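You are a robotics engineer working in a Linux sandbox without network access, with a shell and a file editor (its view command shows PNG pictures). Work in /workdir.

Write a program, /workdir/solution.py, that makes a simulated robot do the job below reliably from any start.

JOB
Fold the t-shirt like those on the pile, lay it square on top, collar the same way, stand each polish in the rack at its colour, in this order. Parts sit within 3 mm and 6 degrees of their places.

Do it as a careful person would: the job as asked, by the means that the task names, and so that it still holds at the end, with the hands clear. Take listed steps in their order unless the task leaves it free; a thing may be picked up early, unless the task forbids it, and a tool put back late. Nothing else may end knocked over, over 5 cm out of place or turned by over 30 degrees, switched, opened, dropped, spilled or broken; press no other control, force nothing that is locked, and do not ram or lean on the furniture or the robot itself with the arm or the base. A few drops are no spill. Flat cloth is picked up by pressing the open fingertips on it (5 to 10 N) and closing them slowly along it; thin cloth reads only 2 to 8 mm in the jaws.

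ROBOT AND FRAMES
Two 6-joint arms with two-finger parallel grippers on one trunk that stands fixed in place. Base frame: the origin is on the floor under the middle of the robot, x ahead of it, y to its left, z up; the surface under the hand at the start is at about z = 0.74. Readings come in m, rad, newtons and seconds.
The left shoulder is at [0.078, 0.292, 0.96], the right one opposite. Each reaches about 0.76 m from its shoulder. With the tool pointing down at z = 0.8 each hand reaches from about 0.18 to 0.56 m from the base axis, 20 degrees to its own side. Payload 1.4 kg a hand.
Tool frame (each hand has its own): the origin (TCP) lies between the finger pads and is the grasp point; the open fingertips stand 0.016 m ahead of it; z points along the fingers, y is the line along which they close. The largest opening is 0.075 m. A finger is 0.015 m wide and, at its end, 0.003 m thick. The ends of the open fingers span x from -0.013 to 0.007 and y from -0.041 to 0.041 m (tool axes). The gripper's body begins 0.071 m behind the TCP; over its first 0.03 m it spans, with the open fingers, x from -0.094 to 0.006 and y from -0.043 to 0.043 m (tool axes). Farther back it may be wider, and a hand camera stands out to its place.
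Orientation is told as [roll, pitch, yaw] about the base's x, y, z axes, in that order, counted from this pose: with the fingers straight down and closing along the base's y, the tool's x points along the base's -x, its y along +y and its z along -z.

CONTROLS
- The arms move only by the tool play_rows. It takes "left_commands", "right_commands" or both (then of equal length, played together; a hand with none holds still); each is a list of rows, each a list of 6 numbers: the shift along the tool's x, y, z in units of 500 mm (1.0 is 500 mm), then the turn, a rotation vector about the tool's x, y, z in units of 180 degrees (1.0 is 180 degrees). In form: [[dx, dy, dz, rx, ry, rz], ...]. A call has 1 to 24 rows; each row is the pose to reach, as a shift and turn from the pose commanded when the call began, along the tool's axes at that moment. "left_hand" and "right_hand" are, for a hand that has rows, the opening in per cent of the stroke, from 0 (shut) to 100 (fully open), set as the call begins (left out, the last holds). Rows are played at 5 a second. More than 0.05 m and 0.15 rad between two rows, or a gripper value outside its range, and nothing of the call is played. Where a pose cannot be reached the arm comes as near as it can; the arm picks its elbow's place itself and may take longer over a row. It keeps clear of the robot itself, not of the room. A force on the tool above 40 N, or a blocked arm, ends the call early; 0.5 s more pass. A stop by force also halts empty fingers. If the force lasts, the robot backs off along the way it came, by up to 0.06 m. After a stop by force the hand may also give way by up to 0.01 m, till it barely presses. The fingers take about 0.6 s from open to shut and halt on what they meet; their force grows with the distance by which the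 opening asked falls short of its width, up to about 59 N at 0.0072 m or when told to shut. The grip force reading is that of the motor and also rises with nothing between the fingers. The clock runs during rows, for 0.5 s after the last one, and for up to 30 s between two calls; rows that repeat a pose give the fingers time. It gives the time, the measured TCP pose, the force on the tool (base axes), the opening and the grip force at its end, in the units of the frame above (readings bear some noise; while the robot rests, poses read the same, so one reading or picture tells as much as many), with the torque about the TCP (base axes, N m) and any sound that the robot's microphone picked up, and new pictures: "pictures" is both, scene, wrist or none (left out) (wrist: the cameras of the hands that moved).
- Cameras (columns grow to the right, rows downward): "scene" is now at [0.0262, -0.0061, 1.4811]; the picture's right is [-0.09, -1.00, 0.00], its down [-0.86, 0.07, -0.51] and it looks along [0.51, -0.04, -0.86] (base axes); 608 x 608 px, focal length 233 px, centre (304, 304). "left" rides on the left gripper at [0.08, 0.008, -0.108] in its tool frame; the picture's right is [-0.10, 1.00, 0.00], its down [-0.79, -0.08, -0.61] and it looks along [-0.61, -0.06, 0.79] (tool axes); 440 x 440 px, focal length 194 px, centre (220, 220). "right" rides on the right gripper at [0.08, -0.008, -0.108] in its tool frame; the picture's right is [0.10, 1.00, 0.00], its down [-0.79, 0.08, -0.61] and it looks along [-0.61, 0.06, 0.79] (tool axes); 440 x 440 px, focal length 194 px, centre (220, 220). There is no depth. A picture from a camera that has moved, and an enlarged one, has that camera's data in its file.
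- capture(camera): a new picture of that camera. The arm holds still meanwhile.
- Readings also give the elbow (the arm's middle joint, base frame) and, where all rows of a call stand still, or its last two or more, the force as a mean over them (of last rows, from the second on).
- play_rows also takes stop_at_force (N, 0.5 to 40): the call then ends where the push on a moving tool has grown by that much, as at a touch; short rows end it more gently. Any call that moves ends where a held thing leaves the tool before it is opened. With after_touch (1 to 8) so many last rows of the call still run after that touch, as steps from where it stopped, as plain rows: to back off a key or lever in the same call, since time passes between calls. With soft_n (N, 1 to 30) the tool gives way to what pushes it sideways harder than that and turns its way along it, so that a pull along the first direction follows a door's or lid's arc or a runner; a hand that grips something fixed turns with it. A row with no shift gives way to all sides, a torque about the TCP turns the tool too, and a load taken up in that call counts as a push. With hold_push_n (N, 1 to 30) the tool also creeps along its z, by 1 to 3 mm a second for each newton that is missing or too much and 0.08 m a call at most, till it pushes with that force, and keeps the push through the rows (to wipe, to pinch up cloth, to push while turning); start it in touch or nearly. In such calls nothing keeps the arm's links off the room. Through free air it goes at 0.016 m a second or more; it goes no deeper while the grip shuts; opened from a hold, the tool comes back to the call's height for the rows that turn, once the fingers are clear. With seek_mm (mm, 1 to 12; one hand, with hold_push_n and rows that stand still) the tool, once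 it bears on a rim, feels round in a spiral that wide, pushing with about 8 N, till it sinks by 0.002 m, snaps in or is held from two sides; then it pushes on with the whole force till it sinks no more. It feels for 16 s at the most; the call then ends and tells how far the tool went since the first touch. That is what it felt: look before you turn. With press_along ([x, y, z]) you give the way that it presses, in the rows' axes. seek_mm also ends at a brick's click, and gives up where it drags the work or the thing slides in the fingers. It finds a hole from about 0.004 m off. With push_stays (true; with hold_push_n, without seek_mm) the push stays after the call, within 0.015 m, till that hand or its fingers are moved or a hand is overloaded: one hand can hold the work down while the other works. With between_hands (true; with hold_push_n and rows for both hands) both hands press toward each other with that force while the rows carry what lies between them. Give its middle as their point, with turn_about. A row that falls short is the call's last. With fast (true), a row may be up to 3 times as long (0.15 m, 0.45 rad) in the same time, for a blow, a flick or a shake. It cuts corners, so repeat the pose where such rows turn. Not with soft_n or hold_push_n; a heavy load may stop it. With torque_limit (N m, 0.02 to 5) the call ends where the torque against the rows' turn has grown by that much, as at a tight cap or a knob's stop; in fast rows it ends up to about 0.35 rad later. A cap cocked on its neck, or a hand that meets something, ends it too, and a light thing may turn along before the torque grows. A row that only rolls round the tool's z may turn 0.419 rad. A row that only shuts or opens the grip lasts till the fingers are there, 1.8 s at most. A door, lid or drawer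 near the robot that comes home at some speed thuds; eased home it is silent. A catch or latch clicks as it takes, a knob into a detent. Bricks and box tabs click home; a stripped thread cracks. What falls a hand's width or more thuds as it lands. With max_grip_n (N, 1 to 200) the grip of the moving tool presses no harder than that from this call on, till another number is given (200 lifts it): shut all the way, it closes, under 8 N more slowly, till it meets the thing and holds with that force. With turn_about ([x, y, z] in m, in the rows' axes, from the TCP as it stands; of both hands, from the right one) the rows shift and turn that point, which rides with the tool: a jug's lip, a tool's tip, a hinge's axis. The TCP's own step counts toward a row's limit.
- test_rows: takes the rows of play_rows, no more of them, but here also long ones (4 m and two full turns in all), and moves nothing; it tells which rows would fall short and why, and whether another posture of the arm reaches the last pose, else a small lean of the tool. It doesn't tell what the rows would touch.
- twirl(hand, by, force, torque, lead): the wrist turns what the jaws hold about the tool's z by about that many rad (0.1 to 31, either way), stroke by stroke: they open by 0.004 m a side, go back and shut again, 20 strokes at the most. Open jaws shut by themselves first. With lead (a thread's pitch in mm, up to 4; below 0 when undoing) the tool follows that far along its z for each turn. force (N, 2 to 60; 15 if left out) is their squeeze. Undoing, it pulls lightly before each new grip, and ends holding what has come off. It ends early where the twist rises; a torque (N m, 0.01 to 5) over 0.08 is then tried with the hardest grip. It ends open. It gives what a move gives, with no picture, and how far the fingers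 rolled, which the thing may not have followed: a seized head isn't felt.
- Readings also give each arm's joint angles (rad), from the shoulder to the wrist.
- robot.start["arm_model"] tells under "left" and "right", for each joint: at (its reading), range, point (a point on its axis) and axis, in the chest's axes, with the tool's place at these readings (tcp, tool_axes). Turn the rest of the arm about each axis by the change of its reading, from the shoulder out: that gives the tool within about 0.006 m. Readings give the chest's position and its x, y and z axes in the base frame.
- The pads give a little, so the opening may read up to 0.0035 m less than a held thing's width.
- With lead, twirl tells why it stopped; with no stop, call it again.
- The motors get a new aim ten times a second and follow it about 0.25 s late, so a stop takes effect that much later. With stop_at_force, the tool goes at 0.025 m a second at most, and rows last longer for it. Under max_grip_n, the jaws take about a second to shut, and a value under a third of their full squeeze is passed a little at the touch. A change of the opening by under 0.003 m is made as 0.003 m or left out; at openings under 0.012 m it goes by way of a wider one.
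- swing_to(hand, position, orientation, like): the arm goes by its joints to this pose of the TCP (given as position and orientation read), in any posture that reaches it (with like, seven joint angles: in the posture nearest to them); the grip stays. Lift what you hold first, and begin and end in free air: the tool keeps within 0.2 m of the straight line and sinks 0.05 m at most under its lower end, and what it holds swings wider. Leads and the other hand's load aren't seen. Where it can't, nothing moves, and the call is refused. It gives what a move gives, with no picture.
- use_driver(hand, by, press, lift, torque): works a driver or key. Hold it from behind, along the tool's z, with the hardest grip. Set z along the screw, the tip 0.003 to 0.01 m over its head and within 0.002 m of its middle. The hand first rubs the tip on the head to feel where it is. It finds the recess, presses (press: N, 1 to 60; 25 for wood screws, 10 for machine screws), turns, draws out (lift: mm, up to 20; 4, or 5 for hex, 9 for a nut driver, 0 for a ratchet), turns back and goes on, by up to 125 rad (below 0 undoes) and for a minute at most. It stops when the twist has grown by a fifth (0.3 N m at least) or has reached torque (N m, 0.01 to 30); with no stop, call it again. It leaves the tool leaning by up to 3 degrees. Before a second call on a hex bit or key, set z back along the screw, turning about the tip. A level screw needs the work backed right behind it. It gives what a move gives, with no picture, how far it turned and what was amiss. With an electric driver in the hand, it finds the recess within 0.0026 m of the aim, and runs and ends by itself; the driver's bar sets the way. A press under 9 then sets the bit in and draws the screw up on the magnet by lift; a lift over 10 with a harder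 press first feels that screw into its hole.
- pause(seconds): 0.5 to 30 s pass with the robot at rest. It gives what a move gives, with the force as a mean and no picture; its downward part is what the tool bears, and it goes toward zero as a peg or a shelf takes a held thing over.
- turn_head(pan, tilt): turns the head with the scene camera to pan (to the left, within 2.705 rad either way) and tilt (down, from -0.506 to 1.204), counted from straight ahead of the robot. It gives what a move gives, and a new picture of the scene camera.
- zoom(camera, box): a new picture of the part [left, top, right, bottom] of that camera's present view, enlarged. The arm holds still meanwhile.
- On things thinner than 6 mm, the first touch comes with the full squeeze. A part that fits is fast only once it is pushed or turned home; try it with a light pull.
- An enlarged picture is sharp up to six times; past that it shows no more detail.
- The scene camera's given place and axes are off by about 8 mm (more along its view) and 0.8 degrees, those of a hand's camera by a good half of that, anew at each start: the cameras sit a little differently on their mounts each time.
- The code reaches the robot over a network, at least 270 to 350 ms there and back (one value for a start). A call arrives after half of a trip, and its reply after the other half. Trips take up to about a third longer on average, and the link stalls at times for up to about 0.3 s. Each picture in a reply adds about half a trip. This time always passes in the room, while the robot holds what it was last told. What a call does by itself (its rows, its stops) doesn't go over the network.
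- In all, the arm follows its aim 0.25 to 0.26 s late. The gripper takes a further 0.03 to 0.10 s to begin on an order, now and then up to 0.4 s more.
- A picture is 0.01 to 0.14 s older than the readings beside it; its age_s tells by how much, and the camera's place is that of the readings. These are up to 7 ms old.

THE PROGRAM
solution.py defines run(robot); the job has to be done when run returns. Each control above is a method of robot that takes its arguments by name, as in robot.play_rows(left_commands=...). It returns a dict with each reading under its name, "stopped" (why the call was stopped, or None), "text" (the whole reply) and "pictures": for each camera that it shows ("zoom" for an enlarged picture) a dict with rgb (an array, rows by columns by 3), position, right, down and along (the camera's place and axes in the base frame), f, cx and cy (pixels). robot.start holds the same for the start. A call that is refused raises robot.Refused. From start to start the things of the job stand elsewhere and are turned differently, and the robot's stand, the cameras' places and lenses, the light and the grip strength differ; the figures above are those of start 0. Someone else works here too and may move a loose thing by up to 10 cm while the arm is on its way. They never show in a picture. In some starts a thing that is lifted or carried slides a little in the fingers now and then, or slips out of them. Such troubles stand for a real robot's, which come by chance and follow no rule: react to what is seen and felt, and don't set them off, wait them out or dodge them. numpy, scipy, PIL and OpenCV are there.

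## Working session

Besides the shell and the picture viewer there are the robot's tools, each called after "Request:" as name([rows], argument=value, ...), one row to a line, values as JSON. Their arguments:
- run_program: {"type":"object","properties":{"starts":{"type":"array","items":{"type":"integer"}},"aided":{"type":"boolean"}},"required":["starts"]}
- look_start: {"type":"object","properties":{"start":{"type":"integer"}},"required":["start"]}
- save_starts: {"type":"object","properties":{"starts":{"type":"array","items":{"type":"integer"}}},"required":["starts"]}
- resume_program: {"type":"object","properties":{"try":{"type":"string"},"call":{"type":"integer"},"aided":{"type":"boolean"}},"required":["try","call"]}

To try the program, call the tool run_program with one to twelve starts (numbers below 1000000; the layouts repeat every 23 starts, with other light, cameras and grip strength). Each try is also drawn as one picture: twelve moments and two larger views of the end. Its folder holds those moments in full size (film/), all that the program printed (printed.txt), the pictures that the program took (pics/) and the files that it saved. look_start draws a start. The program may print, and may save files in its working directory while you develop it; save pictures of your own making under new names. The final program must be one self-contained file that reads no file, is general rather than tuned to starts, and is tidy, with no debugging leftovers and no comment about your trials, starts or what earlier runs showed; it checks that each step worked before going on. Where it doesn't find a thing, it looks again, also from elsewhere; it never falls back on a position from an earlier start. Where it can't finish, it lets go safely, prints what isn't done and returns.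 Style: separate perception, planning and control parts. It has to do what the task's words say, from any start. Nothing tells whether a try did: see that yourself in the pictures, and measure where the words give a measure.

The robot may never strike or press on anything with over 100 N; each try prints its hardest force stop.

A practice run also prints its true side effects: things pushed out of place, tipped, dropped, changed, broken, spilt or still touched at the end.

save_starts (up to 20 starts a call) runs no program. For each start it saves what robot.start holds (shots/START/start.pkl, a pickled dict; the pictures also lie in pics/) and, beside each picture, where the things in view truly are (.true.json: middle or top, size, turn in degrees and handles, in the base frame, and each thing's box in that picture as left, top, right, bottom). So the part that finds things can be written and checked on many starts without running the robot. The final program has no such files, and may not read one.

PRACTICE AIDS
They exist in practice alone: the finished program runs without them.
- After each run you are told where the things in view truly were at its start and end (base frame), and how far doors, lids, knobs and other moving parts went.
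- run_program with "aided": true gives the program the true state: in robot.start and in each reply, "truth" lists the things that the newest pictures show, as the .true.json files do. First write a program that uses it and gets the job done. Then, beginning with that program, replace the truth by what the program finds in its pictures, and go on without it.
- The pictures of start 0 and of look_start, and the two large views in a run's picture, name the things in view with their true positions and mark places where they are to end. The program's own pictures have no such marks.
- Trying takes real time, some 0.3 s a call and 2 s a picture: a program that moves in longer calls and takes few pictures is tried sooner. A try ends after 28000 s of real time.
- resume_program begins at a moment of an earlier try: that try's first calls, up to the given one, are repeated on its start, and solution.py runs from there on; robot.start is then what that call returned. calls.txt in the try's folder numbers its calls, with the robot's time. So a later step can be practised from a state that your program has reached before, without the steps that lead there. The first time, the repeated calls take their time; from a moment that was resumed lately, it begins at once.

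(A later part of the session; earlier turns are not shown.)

View /workdir/m.png

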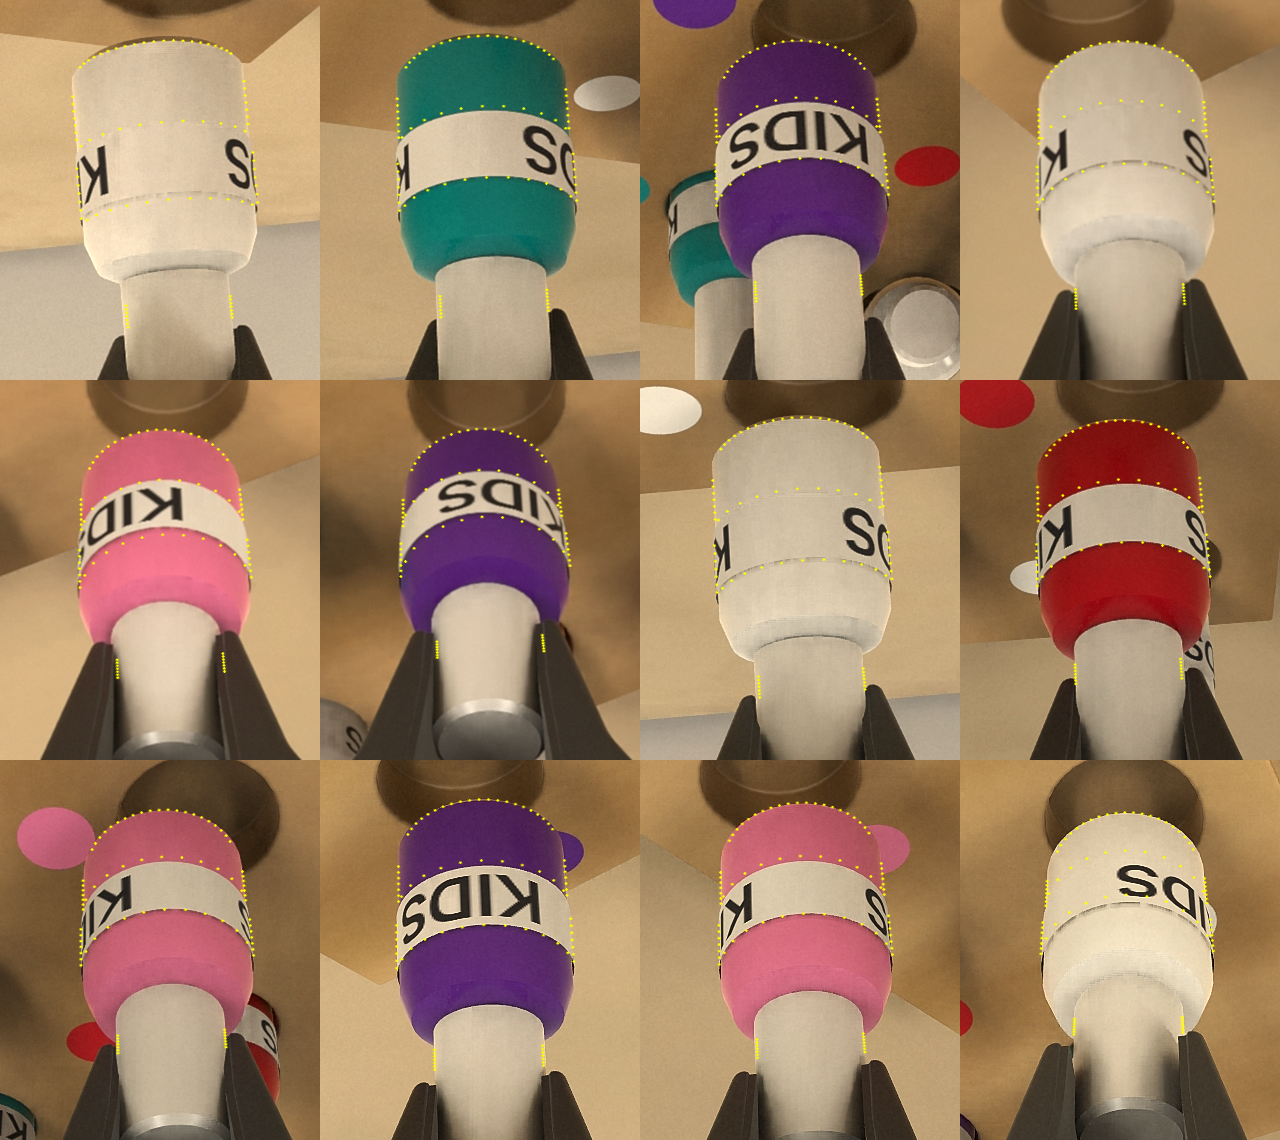

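```bash
cd /workdir; ls; wc -l src/*.py; cat src/a_geometry.py
```

```text
__pycache__
cal.pkl
cal.py
crop.py
e1.py
e2.py
e3.py
e4.py
e5.py
e6.py
f1.py
f2.py
f3.py
f4.py
f5.py
f6.py
f7.py
fake.py
grid.py
hang.py
hp.py
keys.py
kin.py
lay.py
lib0.py
lib1.py
lk.py
m.png
m0.png
m1.png
m_a_slid.png
m_a_strip.png
m_b_packet.png
m_b_staged.png
m_c_end.png
m_c_mid.png
m_d_nudge.png
mk.sh
mont.py
p025.pkl
p1.py
pc.py
pd.py
pf.py
pics
pl.py
po.py
pushes.pkl
runs
shots
sol023.py
sol025.py
sol026.py
solution.py
src
src_023
start0
summ.py
surv.py
sv2.py
t1.py
t10.py
t11.py
t12.py
t13.py
t14.py
t2.py
t3.py
t4.py
t4.txt
t5.py
t6.py
t7.py
t8.py
t9.py
tv.py
wristfit.pkl
ws.py
x1.py
x2.py
x3.py
x4.py
x5.py
x6.py
  250 src/a_geometry.py
  278 src/b_perception.py
  184 src/b_polish.py
  270 src/c_planning.py
   74 src/c_polish.py
  172 src/d_control.py
   69 src/dbg.py
  144 src/e_job.py
  109 src/e_polish.py
 1550 total
"""Folds a t-shirt onto a pile of folded ones and stands nail polishes in their rack.

The left hand cannot reach the pile, and a neat fold takes two hands. So the pile is slid to
where both hands reach, the shirt is folded onto it, and the pile is slid back to its place.

Lengths are in metres and angles in degrees unless a name says otherwise. A pose is a pair of the
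fingertips' place and the tool's axes, both in the base frame.
"""
import collections
import copy

import cv2
import numpy as np
from scipy import ndimage, optimize, stats
from scipy.spatial.transform import Rotation

# ======================================================================================
# Geometry
# ======================================================================================
HANDS = ("left", "right")
UP = np.array([0.0, 0.0, 1.0])
TABLE = 0.74
TOOL_DOWN = np.diag([-1.0, 1.0, -1.0])
FULL_OPENING = 0.075
TIP = 0.016                                   # fingertips ahead of the TCP
LENS = np.array([0.08, 0.0, -0.108 - TIP])    # hand camera, from the fingertips in tool axes
WAIST = {"left": np.array([0.06, 0.3, 0.96]),  # on each arm's upright axis, level with its shoulder
         "right": np.array([0.06, -0.3, 0.96])}
SHOULDER_OUT, UPPER_ARM, FOREARM, WRIST_LINK, WRIST_ZERO = 0.02, 0.264, 0.2523, 0.074, 1.331
HAND = np.array([0.044, 0.0, 0.166 + TIP])    # from the last two axes to the fingertips
STIFFNESS = np.array([80.0, 80.0, 80.0, 10.0, 10.0, 10.0])  # of the joints, N m / rad


class Trouble(Exception):
    """A step could not be done."""


def unit(angle):
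    angle = np.radians(angle)
    return np.stack([np.cos(angle), np.sin(angle)], -1)


def bearing(vector):
    vector = np.asarray(vector)
    return np.degrees(np.arctan2(vector[..., 1], vector[..., 0]))


def wrap(angle):
    return (angle + 180) % 360 - 180


def length(vector):
    return np.linalg.norm(vector, axis=-1)


def normalised(vector):
    return vector / length(vector)[..., None]


def at_height(xy, z):
    xy = np.asarray(xy, float)
    return np.concatenate([xy, np.broadcast_to(z, xy.shape[:-1])[..., None]], -1)


def turn_between(first, second):
    """The rotation vector (rad, base axes) that takes one set of axes to another."""
    return Rotation.from_matrix(second @ first.T).as_rotvec()


def turned(axes, rotation_vector):
    rotations = Rotation.from_rotvec(np.reshape(rotation_vector, (-1, 3))).as_matrix()
    return rotations.reshape(np.shape(rotation_vector) + (3,)) @ axes


class Frame:
    """A place on the table with a direction; its coordinates run ahead and to the left."""

    def __init__(self, origin, angle):
        self.origin, self.angle = np.array(origin[:2], float), float(angle)
        self.ahead, self.left, self.row = unit(angle), unit(angle + 90), np.r_[self.origin, angle]

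    def point(self, ahead, left=0.0):
        return self.origin + np.multiply.outer(ahead, self.ahead) + np.multiply.outer(left, self.left)

    def to_base(self, local):
        local = np.asarray(local, float)
        return self.point(local[..., 0], local[..., 1])

    def to_local(self, xy):
        offset = np.asarray(xy)[..., :2] - self.origin
        return np.stack([offset @ self.ahead, offset @ self.left], -1)

    def moved(self, ahead=0.0, left=0.0, turn=0.0):
        return Frame(self.point(ahead, left), self.angle + turn)

    def towards(self, other, share):
        return Frame(self.origin + share * (other.origin - self.origin),
                     self.angle + share * wrap(other.angle - self.angle))

    def near(self, other, distance, angle):
        return length(self.origin - other.origin) <= distance and abs(wrap(self.angle - other.angle)) <= angle


def tilted(axes, tilt):
    """Axes after the fingers have swung along the level vector tilt, by as many degrees as that is long."""
    tilt = np.radians(tilt)
    return turned(axes, np.stack([tilt[..., 1], -tilt[..., 0], 0 * tilt[..., 0]], -1))


def attitude(heading, tilt=(0.0, 0.0)):
    """Tool axes: fingers down with the camera behind as seen along heading, then tilted."""
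    return tilted(turned(TOOL_DOWN, np.multiply.outer(np.radians(heading), UP)), tilt)


def raised(pose, height):
    return pose[0] + height * UP, pose[1]


def backed(pose, distance):
    return pose[0] - distance * pose[1][:, 2], pose[1]


def at_plate(x, y, z):
    """Whether a hand camera would meet the plate that the robot's arms stand on."""
    return (x < 0.21) & (abs(y) < 0.49) & (z < 0.92)


def posture(waist, place, axes):
    """Swing, reach and height of the wrist, and lean, side tilt and roll of the tool (rad)."""
    x, z = axes[..., 0], axes[..., 2]
    wrist = place - axes @ HAND - waist
    out = wrist[..., :2]
    radial = at_height(out / length(out)[..., None], 0.0)
    lean = np.arctan2((z * radial).sum(-1), -z[..., 2])
    side = np.arcsin(np.clip((z * np.cross(UP, radial)).sum(-1), -1, 1))
    unrolled = -(np.cos(lean)[..., None] * radial + np.sin(lean)[..., None] * UP)
    roll = np.arctan2(-(np.cross(unrolled, x) * z).sum(-1), (unrolled * x).sum(-1))
    return np.array([np.arctan2(out[..., 1], out[..., 0]), length(out), wrist[..., 2], lean, side, roll])


def pose_of(waist, stance):
    """The inverse of posture."""
    swing, reach, height, lean, side, roll = stance
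    radial = np.array([np.cos(swing), np.sin(swing), 0.0])
    unrolled = -(np.cos(lean) * radial + np.sin(lean) * UP)
    z = np.cos(side) * (np.sin(lean) * radial - np.cos(lean) * UP) + np.sin(side) * np.cross(UP, radial)
    x = np.cos(roll) * unrolled - np.sin(roll) * np.cross(z, unrolled)
    axes = np.stack([x, np.cross(z, x), z], 1)
    return waist + height * UP + reach * radial + axes @ HAND, axes


def arm_bend(stance):
    """Span from shoulder to forearm's end, the upper arm's slant and the wrist's pitch (rad)."""
    _, reach, height, lean, _, _ = stance
    out = reach - WRIST_LINK * np.sin(lean) - SHOULDER_OUT
    up = height + WRIST_LINK * np.cos(lean)
    span = np.hypot(out, up)
    cosine = (UPPER_ARM ** 2 + span ** 2 - FOREARM ** 2) / (2 * UPPER_ARM * span)
    slant = np.arctan2(out, up) - np.arccos(np.clip(cosine, -1, 1))
    rise = np.arctan2(up - UPPER_ARM * np.cos(slant), out - UPPER_ARM * np.sin(slant))
    return span, slant, WRIST_ZERO - lean + rise


def joint_axes(waist, pose):
    """A point and a direction for each joint's axis, from the shoulder out."""
    stance = posture(waist, *pose)
    swing, reach, height, lean, _, _ = stance
    slant = arm_bend(stance)[1]
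    radial = np.array([np.cos(swing), np.sin(swing), 0.0])
    across = np.array([-radial[1], radial[0], 0.0])
    shoulder = waist + SHOULDER_OUT * radial
    elbow = shoulder + UPPER_ARM * (np.sin(slant) * radial + np.cos(slant) * UP)
    wrist = waist + height * UP + reach * radial
    link = np.sin(lean) * radial - np.cos(lean) * UP
    return (np.array([waist, shoulder, elbow, wrist - WRIST_LINK * link, wrist, wrist]),
            np.array([UP, across, across, across, np.cross(link, across), pose[1][:, 2]]))


def bent(pose, joints, turns):
    """The pose after each of the joints has turned by so much (rad)."""
    place, axes = pose
    rotations = Rotation.from_rotvec(joints[1] * turns[:, None]).as_matrix()
    for point, rotation in zip(joints[0][::-1], rotations[::-1]):
        place, axes = point + rotation @ (place - point), rotation @ axes
    return place, axes


class Arm:
    """What an arm can reach, and how its true poses differ from those that it reads.

    error holds the six joints' offsets, a shift of the whole arm, its droop with reach, and the
    shift and turn of the camera on its mount.
    """
    ERROR_SPREAD = np.array([0.012] * 3 + [0.05] * 3 + [0.015, 0.015, 0.008, 0.012] + [0.003] * 3 + [0.005] * 3)
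    USUAL_DROOP = 0.02

    def __init__(self, hand, error=np.zeros(16)):
        self.hand, self.error = hand, error
        self.waist = WAIST[hand] + error[6:9]

    def offsets(self, joints):
        reach = length((joints[0][3] - joints[0][0])[:2])
        return self.error[:6] + self.error[9] * (reach - 0.35) * np.eye(6)[1]

    def true(self, reading):
        pose = reading[0] + self.error[6:9], reading[1]
        joints = joint_axes(self.waist, pose)
        return bent(pose, joints, self.offsets(joints))

    def reading(self, pose):
        joints = joint_axes(self.waist, pose)
        place, axes = bent(pose, joints, -self.offsets(joints))
        return place - self.error[6:9], axes

    def camera_error(self, reading, lens):
        """Shift and turn from where the hand camera is said to be to where it is."""
        place, axes = self.true(reading)
        true_lens = place + axes @ (reading[1].T @ (lens - reading[0]) + self.error[10:13])
        return np.r_[true_lens - lens, turn_between(reading[1], turned(axes, axes @ self.error[13:]))]

    def bearing(self, place):
        return bearing(np.asarray(place)[..., :2] - self.waist[:2])

    def reaches(self, place, axes, span_limit=0.5):
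        stance = posture(self.waist, place, axes)
        span, _, pitch = arm_bend(stance)
        lens = place + axes @ LENS
        return ((span < span_limit) & (span > 0.17) & (abs(pitch) < 1.42) & (abs(stance[4]) < 1.4)
                & (abs(stance[5]) < 2.02 - abs(self.error[5])) & (lens[..., 2] > TABLE + 0.032)
                & ~at_plate(*np.moveaxis(lens, -1, 0)))

    def nearest(self, place, axes, span_limit=0.5, level=False):
        """The reachable pose at a place that is tilted least from the axes wanted; if asked, with level jaws."""
        place, best = np.asarray(place, float), np.zeros(2)
        if not self.reaches(place, axes, span_limit):
            for step, count in ((6.0, 20), (1.0, 12)):
                steps = step * np.arange(-count, count + 1)
                tilts = best + (np.outer(steps, unit(bearing(axes[:, 1]) + 90)) if level
                                else np.stack(np.meshgrid(steps, steps), -1).reshape(-1, 2))
                tilts = tilts[self.reaches(place, tilted(axes, tilts), span_limit)]
                if not len(tilts):
                    raise Trouble(f"the {self.hand} hand cannot reach {np.round(place, 2)}")
                best = tilts[length(tilts).argmin()]
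        return place, tilted(axes, best)

    def pressing(self, pose, force):
        """The pose to aim at so that the soft arm, held up at pose, bears there with force (N)."""
        points, axes = joints = joint_axes(self.waist, pose)
        return bent(pose, joints, (np.cross(pose[0] - points, force) * axes).sum(1) / STIFFNESS)
```

```bash
cd /workdir; cat src/d_control.py src/e_polish.py src/c_polish.py
```

```text
# ======================================================================================
# Control
# ======================================================================================
LONGEST_ROW, WIDEST_ROW, ROWS_A_CALL = 0.046, 0.14, 24


class Arms:
    """Moves the hands through true poses and keeps track of what they were last told."""

    def __init__(self, robot):
        self.robot, self.reply = robot, robot.start
        self.models = {hand: Arm(hand) for hand in HANDS}
        self.told = {hand: self.reading(hand) for hand in HANDS}
        self.colours = {}

    def reading(self, hand):
        axes = Rotation.from_euler("xyz", self.reply[hand + "_orientation"]).as_matrix() @ TOOL_DOWN
        return np.array(self.reply[hand + "_position"]) + TIP * axes[:, 2], axes

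    def pose(self, hand):
        return self.models[hand].true(self.reading(hand))

    def aim(self, hand):
        return self.models[hand].true(self.told[hand])

    def gap(self, hand):
        return self.reply[hand + "_finger_gap"]

    def squeeze(self, hand):
        return self.reply[hand + "_finger_force"]

    def rows(self, hand, readings):
        start, frame = backed(self.told[hand], TIP)
        return [np.r_[frame.T @ (backed(reading, TIP)[0] - start) / 0.5,
                      Rotation.from_matrix(frame.T @ reading[1]).as_rotvec() / np.pi].tolist() for reading in readings]

    def play(self, readings, opening=None, **options):
        """One call, with one row for each pose as the arms read it. Tells whether it ran to its end."""
        for hand in readings:
            options[hand + "_commands"] = self.rows(hand, readings[hand])
            if opening is not None:
                options[hand + "_hand"] = float(np.clip(100 * opening / FULL_OPENING, 0, 100))
        self.reply = self.robot.play_rows(**options)
        done = not self.reply["stopped"] and "out of reach" not in self.reply["text"]
        for hand in readings:
            self.told[hand] = readings[hand][-1] if done else self.reading(hand)
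        return done

    def between(self, way, step):
        """Fills in a way of poses for one hand or two, so that no row is too long."""
        rows = {hand: [self.told[hand]] for hand in way}
        for poses in zip(*way.values()):
            goals = {hand: self.models[hand].reading(pose) for hand, pose in zip(way, poses)}
            legs = {hand: (goals[hand][0] - rows[hand][-1][0], turn_between(rows[hand][-1][1], goals[hand][1]))
                    for hand in way}
            count = int(np.ceil(max(1e-6, *(max(length(shift) / step, length(turn) / WIDEST_ROW,
                                                (length(shift) + TIP * length(turn)) / 0.0495)
                                            for shift, turn in legs.values()))))
            for hand, (shift, turn) in legs.items():
                place, axes = rows[hand][-1]
                rows[hand] += [(place + shift * i / count, turned(axes, turn * i / count)) for i in range(1, count + 1)]
        return {hand: rows[hand][1:] for hand in way}

    def follow(self, way, step=LONGEST_ROW, opening=None, pictures=None, **options):
        """Goes straight from pose to pose. Tells whether it got to the last one."""
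        rows = self.between(way, step)
        count = len(next(iter(rows.values())))
        for first in range(0, count, ROWS_A_CALL):
            if pictures and first + ROWS_A_CALL >= count:
                options["pictures"] = pictures
            part = {hand: rows[hand][first:first + ROWS_A_CALL] for hand in rows}
            if not self.play(part, opening if first == 0 else None, **options):
                return False
        return True

    def swing(self, goals):
        """The way to goals on which the arms turn about their upright axes."""
        waists = {hand: self.models[hand].waist for hand in goals}
        ends = {hand: (posture(waists[hand], *self.aim(hand)), posture(waists[hand], *goals[hand])) for hand in goals}

        def way(count):
            return {hand: [pose_of(waists[hand], start + (end - start) * i / count) for i in range(count + 1)]
                    for hand, (start, end) in ends.items()}

        pace = max(max(length(a[0] - b[0]) / LONGEST_ROW, length(turn_between(a[1], b[1])) / WIDEST_ROW)
                   for poses in way(8).values() for a, b in zip(poses, poses[1:]))
        return {hand: poses[1:] for hand, poses in way(int(8.5 * pace) + 1).items()}

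    def travel(self, goals, opening=None, then=None, **options):
        """Swings to goals through free air and goes straight on through the poses in then."""
        for group in [goals] + [{hand: goals[hand]} for hand in goals] * 2:
            way = self.swing(group)
            onward = then if then and group is goals else dict.fromkeys(way, [])
            if self.follow({hand: way[hand] + onward[hand] for hand in way}, opening=opening, **options):
                if group is goals:
                    return
                if all(length(self.aim(hand)[0] - goals[hand][0]) < 0.005 for hand in goals):
                    if not then or self.follow(then, **options):
                        return
        raise Trouble("an arm could not get to where it was sent")

    def stay(self, hands, rows=1, opening=None, **options):
        return self.play({hand: [self.told[hand]] * rows for hand in hands}, opening, **options)

    def settle(self, hand, pose, tolerance, tries, step):
        """Comes down to a pose, and aims sideways of it by as much as the soft arm stays off."""
        aim = raised(pose, -0.002)
        for _ in range(tries):
            self.follow({hand: [aim] * 3}, step)
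            off = (pose[0] - self.pose(hand)[0]) * (1, 1, 0)
            log('SETTLE', (1000 * (pose[0] - self.pose(hand)[0])).round(1), np.degrees(turn_between(self.pose(hand)[1], pose[1])).round(1))
            if length(off) < tolerance:
                break
            aim = aim[0] + off, aim[1]

    def press(self, poses, force, rows=3):
        """Brings the fingertips down on whatever lies at poses and bears on it with force (N)."""
        return self.follow({hand: [raised(pose, 0.005)] + [self.models[hand].pressing(pose, -force * UP)] * rows
                            for hand, pose in poses.items()}, step=0.02)

    def shove(self, hand, poses):
        """Goes through poses against a drag, and makes up for what the arm lags behind at the end."""
        if self.follow({hand: poses + poses[-1:]}, 0.022):
            onward = at_height(unit(bearing(poses[-1][0] - poses[-2][0])), 0.0)
            lag = (poses[-1][0] - self.pose(hand)[0]) @ onward
            log('SHORT', (1000 * (poses[-1][0] - self.pose(hand)[0])).round(1), np.round([1000 * lag, 0, 0], 1))
            if lag > 0.003:
                self.follow({hand: [(poses[-1][0] + min(lag, 0.02) * onward, poses[-1][1])]})

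    def look(self, hand, pose=None):
        """A picture from the hand's camera, taken at a pose or where the hand is."""
        if pose:
            self.travel({hand: pose})
        self.stay([hand], pictures="wrist")
        return self.view(hand, self.reply["pictures"][hand])

    def close_up(self, hand, point, reach):
        """An enlarged picture from the hand's camera of what is within reach of a point."""
        view = self.view(hand, self.reply["pictures"][hand])
        half = int(np.clip(view.focal * reach / length(point - view.position), 30, 220))
        column, row = np.clip(view.pixels(point), half, view.rgb.shape[0] - half).astype(int).tolist()
        reply = self.robot.zoom(camera=hand, box=[column - half, row - half, column + half, row + half])
        return self.view(hand, reply["pictures"]["zoom"])

    def view(self, hand, data):
        picture = Picture(data, self.colours[hand])
        return picture.corrected(self.models[hand].camera_error(self.reading(hand), picture.position))

    def park(self, *hands):
        self.travel({hand: self.models[hand].nearest(*PARKED[hand]) for hand in hands})


class Head:
    """Takes pictures of the table with the head camera."""

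    def __init__(self, robot):
        self.robot = robot
        data = robot.turn_head(pan=-0.15, tilt=1.05)["pictures"]["scene"]
        self.colour = table_colour(data)
        self.error = head_camera_error(Picture(data, self.colour))
        self.whole = Picture(data, self.colour).corrected(self.error)

    def look(self, middle, reach):
        """An enlarged picture of the table within reach of a place."""
        pixels = self.whole.pixels(at_height(np.asarray(middle) + reach * unit(np.arange(0, 360, 30)), TABLE + 0.02))
        size = self.whole.rgb.shape[0]
        half = int(min(np.ptp(pixels, axis=0).max(), size) / 2)
        column, row = np.clip((pixels.min(0) + pixels.max(0)) / 2, half, size - half).astype(int).tolist()
        reply = self.robot.zoom(camera="scene", box=[column - half, row - half, column + half, row + half])
        return Picture(reply["pictures"]["zoom"], self.colour).corrected(self.error)


class Racker:
    """Stands the polishes in the rack with the left hand."""
    SQUEEZE = 40

    def __init__(self, arms, head):
        self.arms, self.head = arms, head
        self.rack = self.colours = self.reacher = None
        self.feet = {}

    def survey(self):
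        self.arms.park("left")
        picture = self.head.look(POLISH_AREA[0].origin, 0.36)
        self.rack = Rack(picture)
        if self.colours is None:
            self.colours = self.rack.colours
        self.feet = bottles_by_colour(picture, self.rack, self.colours)
        self.reacher = Reacher(self.arms.models["left"], self.rack)
        log('SURVEY', self.rack.frame, self.rack.likeness, {int(h): (f.round(3), (1000 * (f - self.rack.seats[h])).round()) for h, f in self.feet.items()})

    def others(self, hole):
        return [foot for other, foot in self.feet.items() if other != hole]

    def holding(self):
        return 0.01 < self.arms.gap("left") < 0.018

    def take(self, hole, move):
        """Picks a bottle up by its cap. Gives how it sits in the hand, or None if it was not there."""
        foot = self.feet[hole]
        pose = Reacher.pose(foot, move.pick, move.lean)
        self.arms.travel({"left": raised(pose, Reacher.CARRY)}, Reacher.OPENING, then={"left": [raised(pose, 0.04)]})
        picture = self.arms.look("left")
        found = [place for place, colour, _ in find_bottles(picture, (Frame(foot, 0), 0.024, 0.024), foot[2])
                 if length(hue(colour) - hue(self.colours[hole])) < 0.25]
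        (seen, _), share = fit_bottle(picture, (at_height((found + [foot])[0][:2] / 2 + foot[:2] / 2, foot[2]), np.eye(3)), 0.003, 0.01)
        log('PRE', hole, len(found), (1000 * (seen - foot)).round(1), round(share, 2)); keep('pre', self, picture, foot=foot, seen=seen)
        if not found and share < 0.6:
            return None
        pose = Reacher.pose(seen, move.pick, move.lean)
        self.arms.follow({"left": [raised(pose, 0.02), raised(pose, -0.002)]}, 0.02)
        self.arms.stay(["left"], opening=0.0, max_grip_n=self.SQUEEZE)
        load = Load(self.arms.pose("left"), (seen, np.eye(3)))
        log('LOAD', (1000 * (self.arms.pose('left')[0] - pose[0])).round(1))
        if not self.holding():
            self.arms.stay(["left"], opening=Reacher.OPENING)
        self.arms.follow({"left": [raised(pose, Reacher.CARRY)]}, 0.03)
        return load if self.holding() else None

    def sight(self, hole, load, resting):
        """Where the hole's rim is and how the bottle sits, as the hand's camera sees them."""
        picture = self.arms.look("left")
        hand = self.arms.pose("left")
        (place, axes), share = fit_rack(picture, self.rack.frame)
        rim = place + axes @ np.r_[HOLES[hole], 0.0]
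        guess, _ = fit_bottle(picture, load.bottle(hand), 0.004, 0.025)
        close = self.arms.close_up("left", guess[0] + 0.018 * UP, 0.032)
        bottle, part = free = fit_bottle(close, guess, 0.004, 0.025)
        if resting:
            ray = bottle[0] - picture.position
            bottle, part = fit_bottle(close, (bottle[0] + ray * ((rim - bottle[0]) @ axes[:, 2]) / (ray @ axes[:, 2]), bottle[1]), 0.0003, 0.025)
        log('SIGHT', hole, 'rim', (1000 * (rim - self.rack.seats[hole] - HOLE_DEPTH * UP)).round(1), round(share, 2), 'free', (1000 * (free[0][0] - rim)).round(1), round(free[1], 2),
            'rel', (1000 * (bottle[0] - rim)).round(1), 'tilt', np.degrees(np.cross(axes[:, 2], bottle[1][:, 2])).round(1), round(part, 2), 'moved', (1000 * (bottle[0] - load.bottle(hand)[0])).round(1))
        keep('rest' if resting else 'hover', self, picture, close=close, rim=rim, bottle=bottle, rack_pose=(place, axes), hole=hole)
        return rim, axes[:, 2], Load(hand, bottle)

    def lower(self, load, style):
        aim = self.arms.aim("left")
        side = aim[1][:, 1]
        out = np.cross(side, UP)
        if style == 0:
            steps = [(-0.003 * i * UP, np.zeros(3)) for i in (1, 2, 3, 4, 5, 5)]
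        elif style == 1:
            steps = [(-0.003 * i * UP, np.zeros(3)) for i in (1, 2, 3)]
            steps += [(at_height((0.001 + 0.004 * t) * unit(720 * t), -0.009 - 0.006 * t), np.zeros(3)) for t in np.linspace(0, 1, 16)]
            steps += [(-0.015 * UP - 0.002 * np.eye(3)[0], np.zeros(3)), (-0.015 * UP, np.zeros(3))]
        else:
            tilt = -np.radians(10) * out
            steps = [(a * side + b * out + z * UP, k * tilt) for a, b, z, k in
                     [(-0.003, 0, 0.002, 0.5), (-0.005, 0, 0.002, 1), (-0.005, 0, -0.002, 1), (-0.005, 0, -0.006, 1), (-0.005, 0, -0.009, 1), (-0.002, 0.002, -0.01, 1), (0.001, -0.002, -0.011, 1),
                      (0.004, 0.002, -0.012, 1), (0.006, -0.002, -0.012, 1), (0.006, 0.002, -0.013, 0.7), (0.005, -0.002, -0.014, 0.4), (0.003, 0.001, -0.015, 0.1), (0, 0, -0.015, 0), (-0.001, 0, -0.015, 0)]]
        self.arms.follow({"left": [load.moved(aim, *step) for step in steps]})

    def stand(self, hole, move, load, style):
        """Lowers the bottle into its hole and lets go. Tells whether it went in."""
        pose = load.hand(self.rack.seats[hole], Reacher.pose(self.rack.seats[hole], move.put, move.lean)[1])
        self.arms.travel({"left": raised(pose, Reacher.CARRY)}, then={"left": [raised(pose, 0.045)]})
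        self.arms.follow({"left": [raised(pose, 0.025)]}, 0.01)
        axes = pose[1]
        for attempt in range(5):
            if not self.holding():
                return False
            rim, upright, load = self.sight(hole, load, attempt > 0)
            tilt = np.cross(load.bottle((rim, axes))[1][:, 2], upright)
            if length(tilt) > 0.035:
                axes = turned(axes, tilt * (1 - 0.02 / length(tilt)))
            if attempt:
                self.arms.follow({"left": [load.hand(rim + 0.014 * UP, axes)]}, 0.01)
            self.arms.settle("left", load.hand(rim + 0.004 * UP, axes), 0.0007, 4, 0.004)
            self.lower(load, style)
            off = load.bottle(self.arms.pose("left"))[0] - rim
            log('TRY', style, attempt, 'lean', move.lean, (1000 * off).round(1), 'IN' if off[2] < -0.004 else 'RIM')
            if off[2] < -0.004:
                self.arms.follow({"left": [raised(self.arms.aim("left"), -0.005)]}, 0.003)
                keep('in', self, self.arms.look('left'))
                break
        self.arms.stay(["left"], 2, opening=Reacher.RELEASE)
        self.arms.follow({"left": [raised(pose, 0.03), raised(pose, Reacher.CARRY)]}, 0.02)
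        return off[2] < -0.004



class Reacher:
    """Plans how the left hand holds a bottle by its cap: leaning enough to reach, and clear of other things."""
    OPENING, RELEASE, GRIP_HEIGHT, PAD, CARRY = 0.036, 0.025, 0.045, np.array([-0.001, 0.0, -0.01]), 0.075
    LEANS, TURNS, SPAN = np.arange(14, 59, 2.0), np.arange(-100, 101, 10.0), 0.503
    CAMERA = np.array([(x, 0.0, -0.11) for x in (0.0, 0.02, 0.04)]
                      + [LENS + (0.79 * up + 0.61 * back, 0.008 + y, 0.61 * up - 0.79 * back)
                         for up in (-0.022, 0, 0.022) for y in (-0.022, 0, 0.022) for back in (-0.002, 0.026)])

    def __init__(self, arm, rack):
        self.arm, self.rack = arm, rack

    @classmethod
    def pose(cls, base, heading, lean):
        """The hand's pose on a bottle that stands at base."""
        axes = attitude(heading, np.asarray(lean)[..., None] * unit(heading))
        return base + cls.GRIP_HEIGHT * UP - axes @ cls.PAD, axes

    def clearance(self, place, axes, opening, bottles):
        """How far the hand keeps from the table, the rack and the bottles that stand at these places."""
        fingers = [(x, side * min(opening / 2 + 0.003 + 0.34 * back, 0.043), -back) for back in np.arange(0, 0.12, 0.015)
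                   for x in (0.007, -0.001 - 0.3 * back, -0.009 - 0.65 * back) for side in (-1, 1)]
        points = place[..., None, :] + np.r_[fingers, self.CAMERA] @ np.swapaxes(axes, -1, -2)
        outside = (abs(self.rack.frame.to_local(points)) - RACK_SIZE / 2).max(-1)
        room = 0.008 + np.minimum(points[..., 2] - TABLE, np.maximum(outside, points[..., 2] - RACK_TOP))
        for bottle in bottles:
            radius = np.where(points[..., 2] > TABLE + 0.04, CAP_RADIUS, BOTTLE_RADIUS)
            room = np.minimum(room, np.maximum(length(points[..., :2] - bottle[:2]) - radius,
                                               points[..., 2] - TABLE - BOTTLE_HEIGHT))
        return room.min(-1)

    def headings(self, base, opening, others):
        """For each lean the best heading of the hand at a bottle's place, and what it costs."""
        leans, turns = np.meshgrid(self.LEANS, self.TURNS, indexing="ij")
        headings = self.arm.bearing(base) + turns
        place, axes = self.pose(base, headings, leans)
        room = self.clearance(place, axes, opening, others)
        costs = 0.002 * abs(turns) + 60 * np.maximum(0, 0.018 - room)
        usable = room > 0.007
        for height, span in ((0, self.SPAN), (0.035, self.SPAN), (self.CARRY, self.SPAN + 0.006)):
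            usable &= self.arm.reaches(place + height * UP, axes, span)
        costs[~usable] = np.inf
        return headings[np.arange(len(leans)), costs.argmin(1)], costs.min(1)

    def move(self, source, goal, others):
        """The cheapest way to take a bottle from source to goal, or None."""
        picks, pick_costs = self.headings(source, self.OPENING, others)
        puts, put_costs = self.headings(goal, self.RELEASE, others)
        costs = pick_costs + put_costs + 0.012 * self.LEANS
        best = costs.argmin()
        return Move(costs[best], self.LEANS[best], picks[best], puts[best]) if costs[best] < np.inf else None


Move = collections.namedtuple("Move", "cost lean pick put")


class Load:
    """How a bottle sits in the hand: its foot and axes, in the tool's axes."""

    def __init__(self, hand, bottle):
        self.foot, self.axes = (bottle[0] - hand[0]) @ hand[1], hand[1].T @ bottle[1]

    def bottle(self, hand):
        return hand[0] + hand[1] @ self.foot, hand[1] @ self.axes

    def hand(self, foot, axes):
        """The pose with these axes in which the bottle's foot is at a place."""
        return foot - axes @ self.foot, axes

    def moved(self, hand, shift, turn=np.zeros(3)):
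        """A pose of the hand after the bottle has been shifted, and turned about its foot."""
        return self.hand(self.bottle(hand)[0] + shift, turned(hand[1], turn))
```

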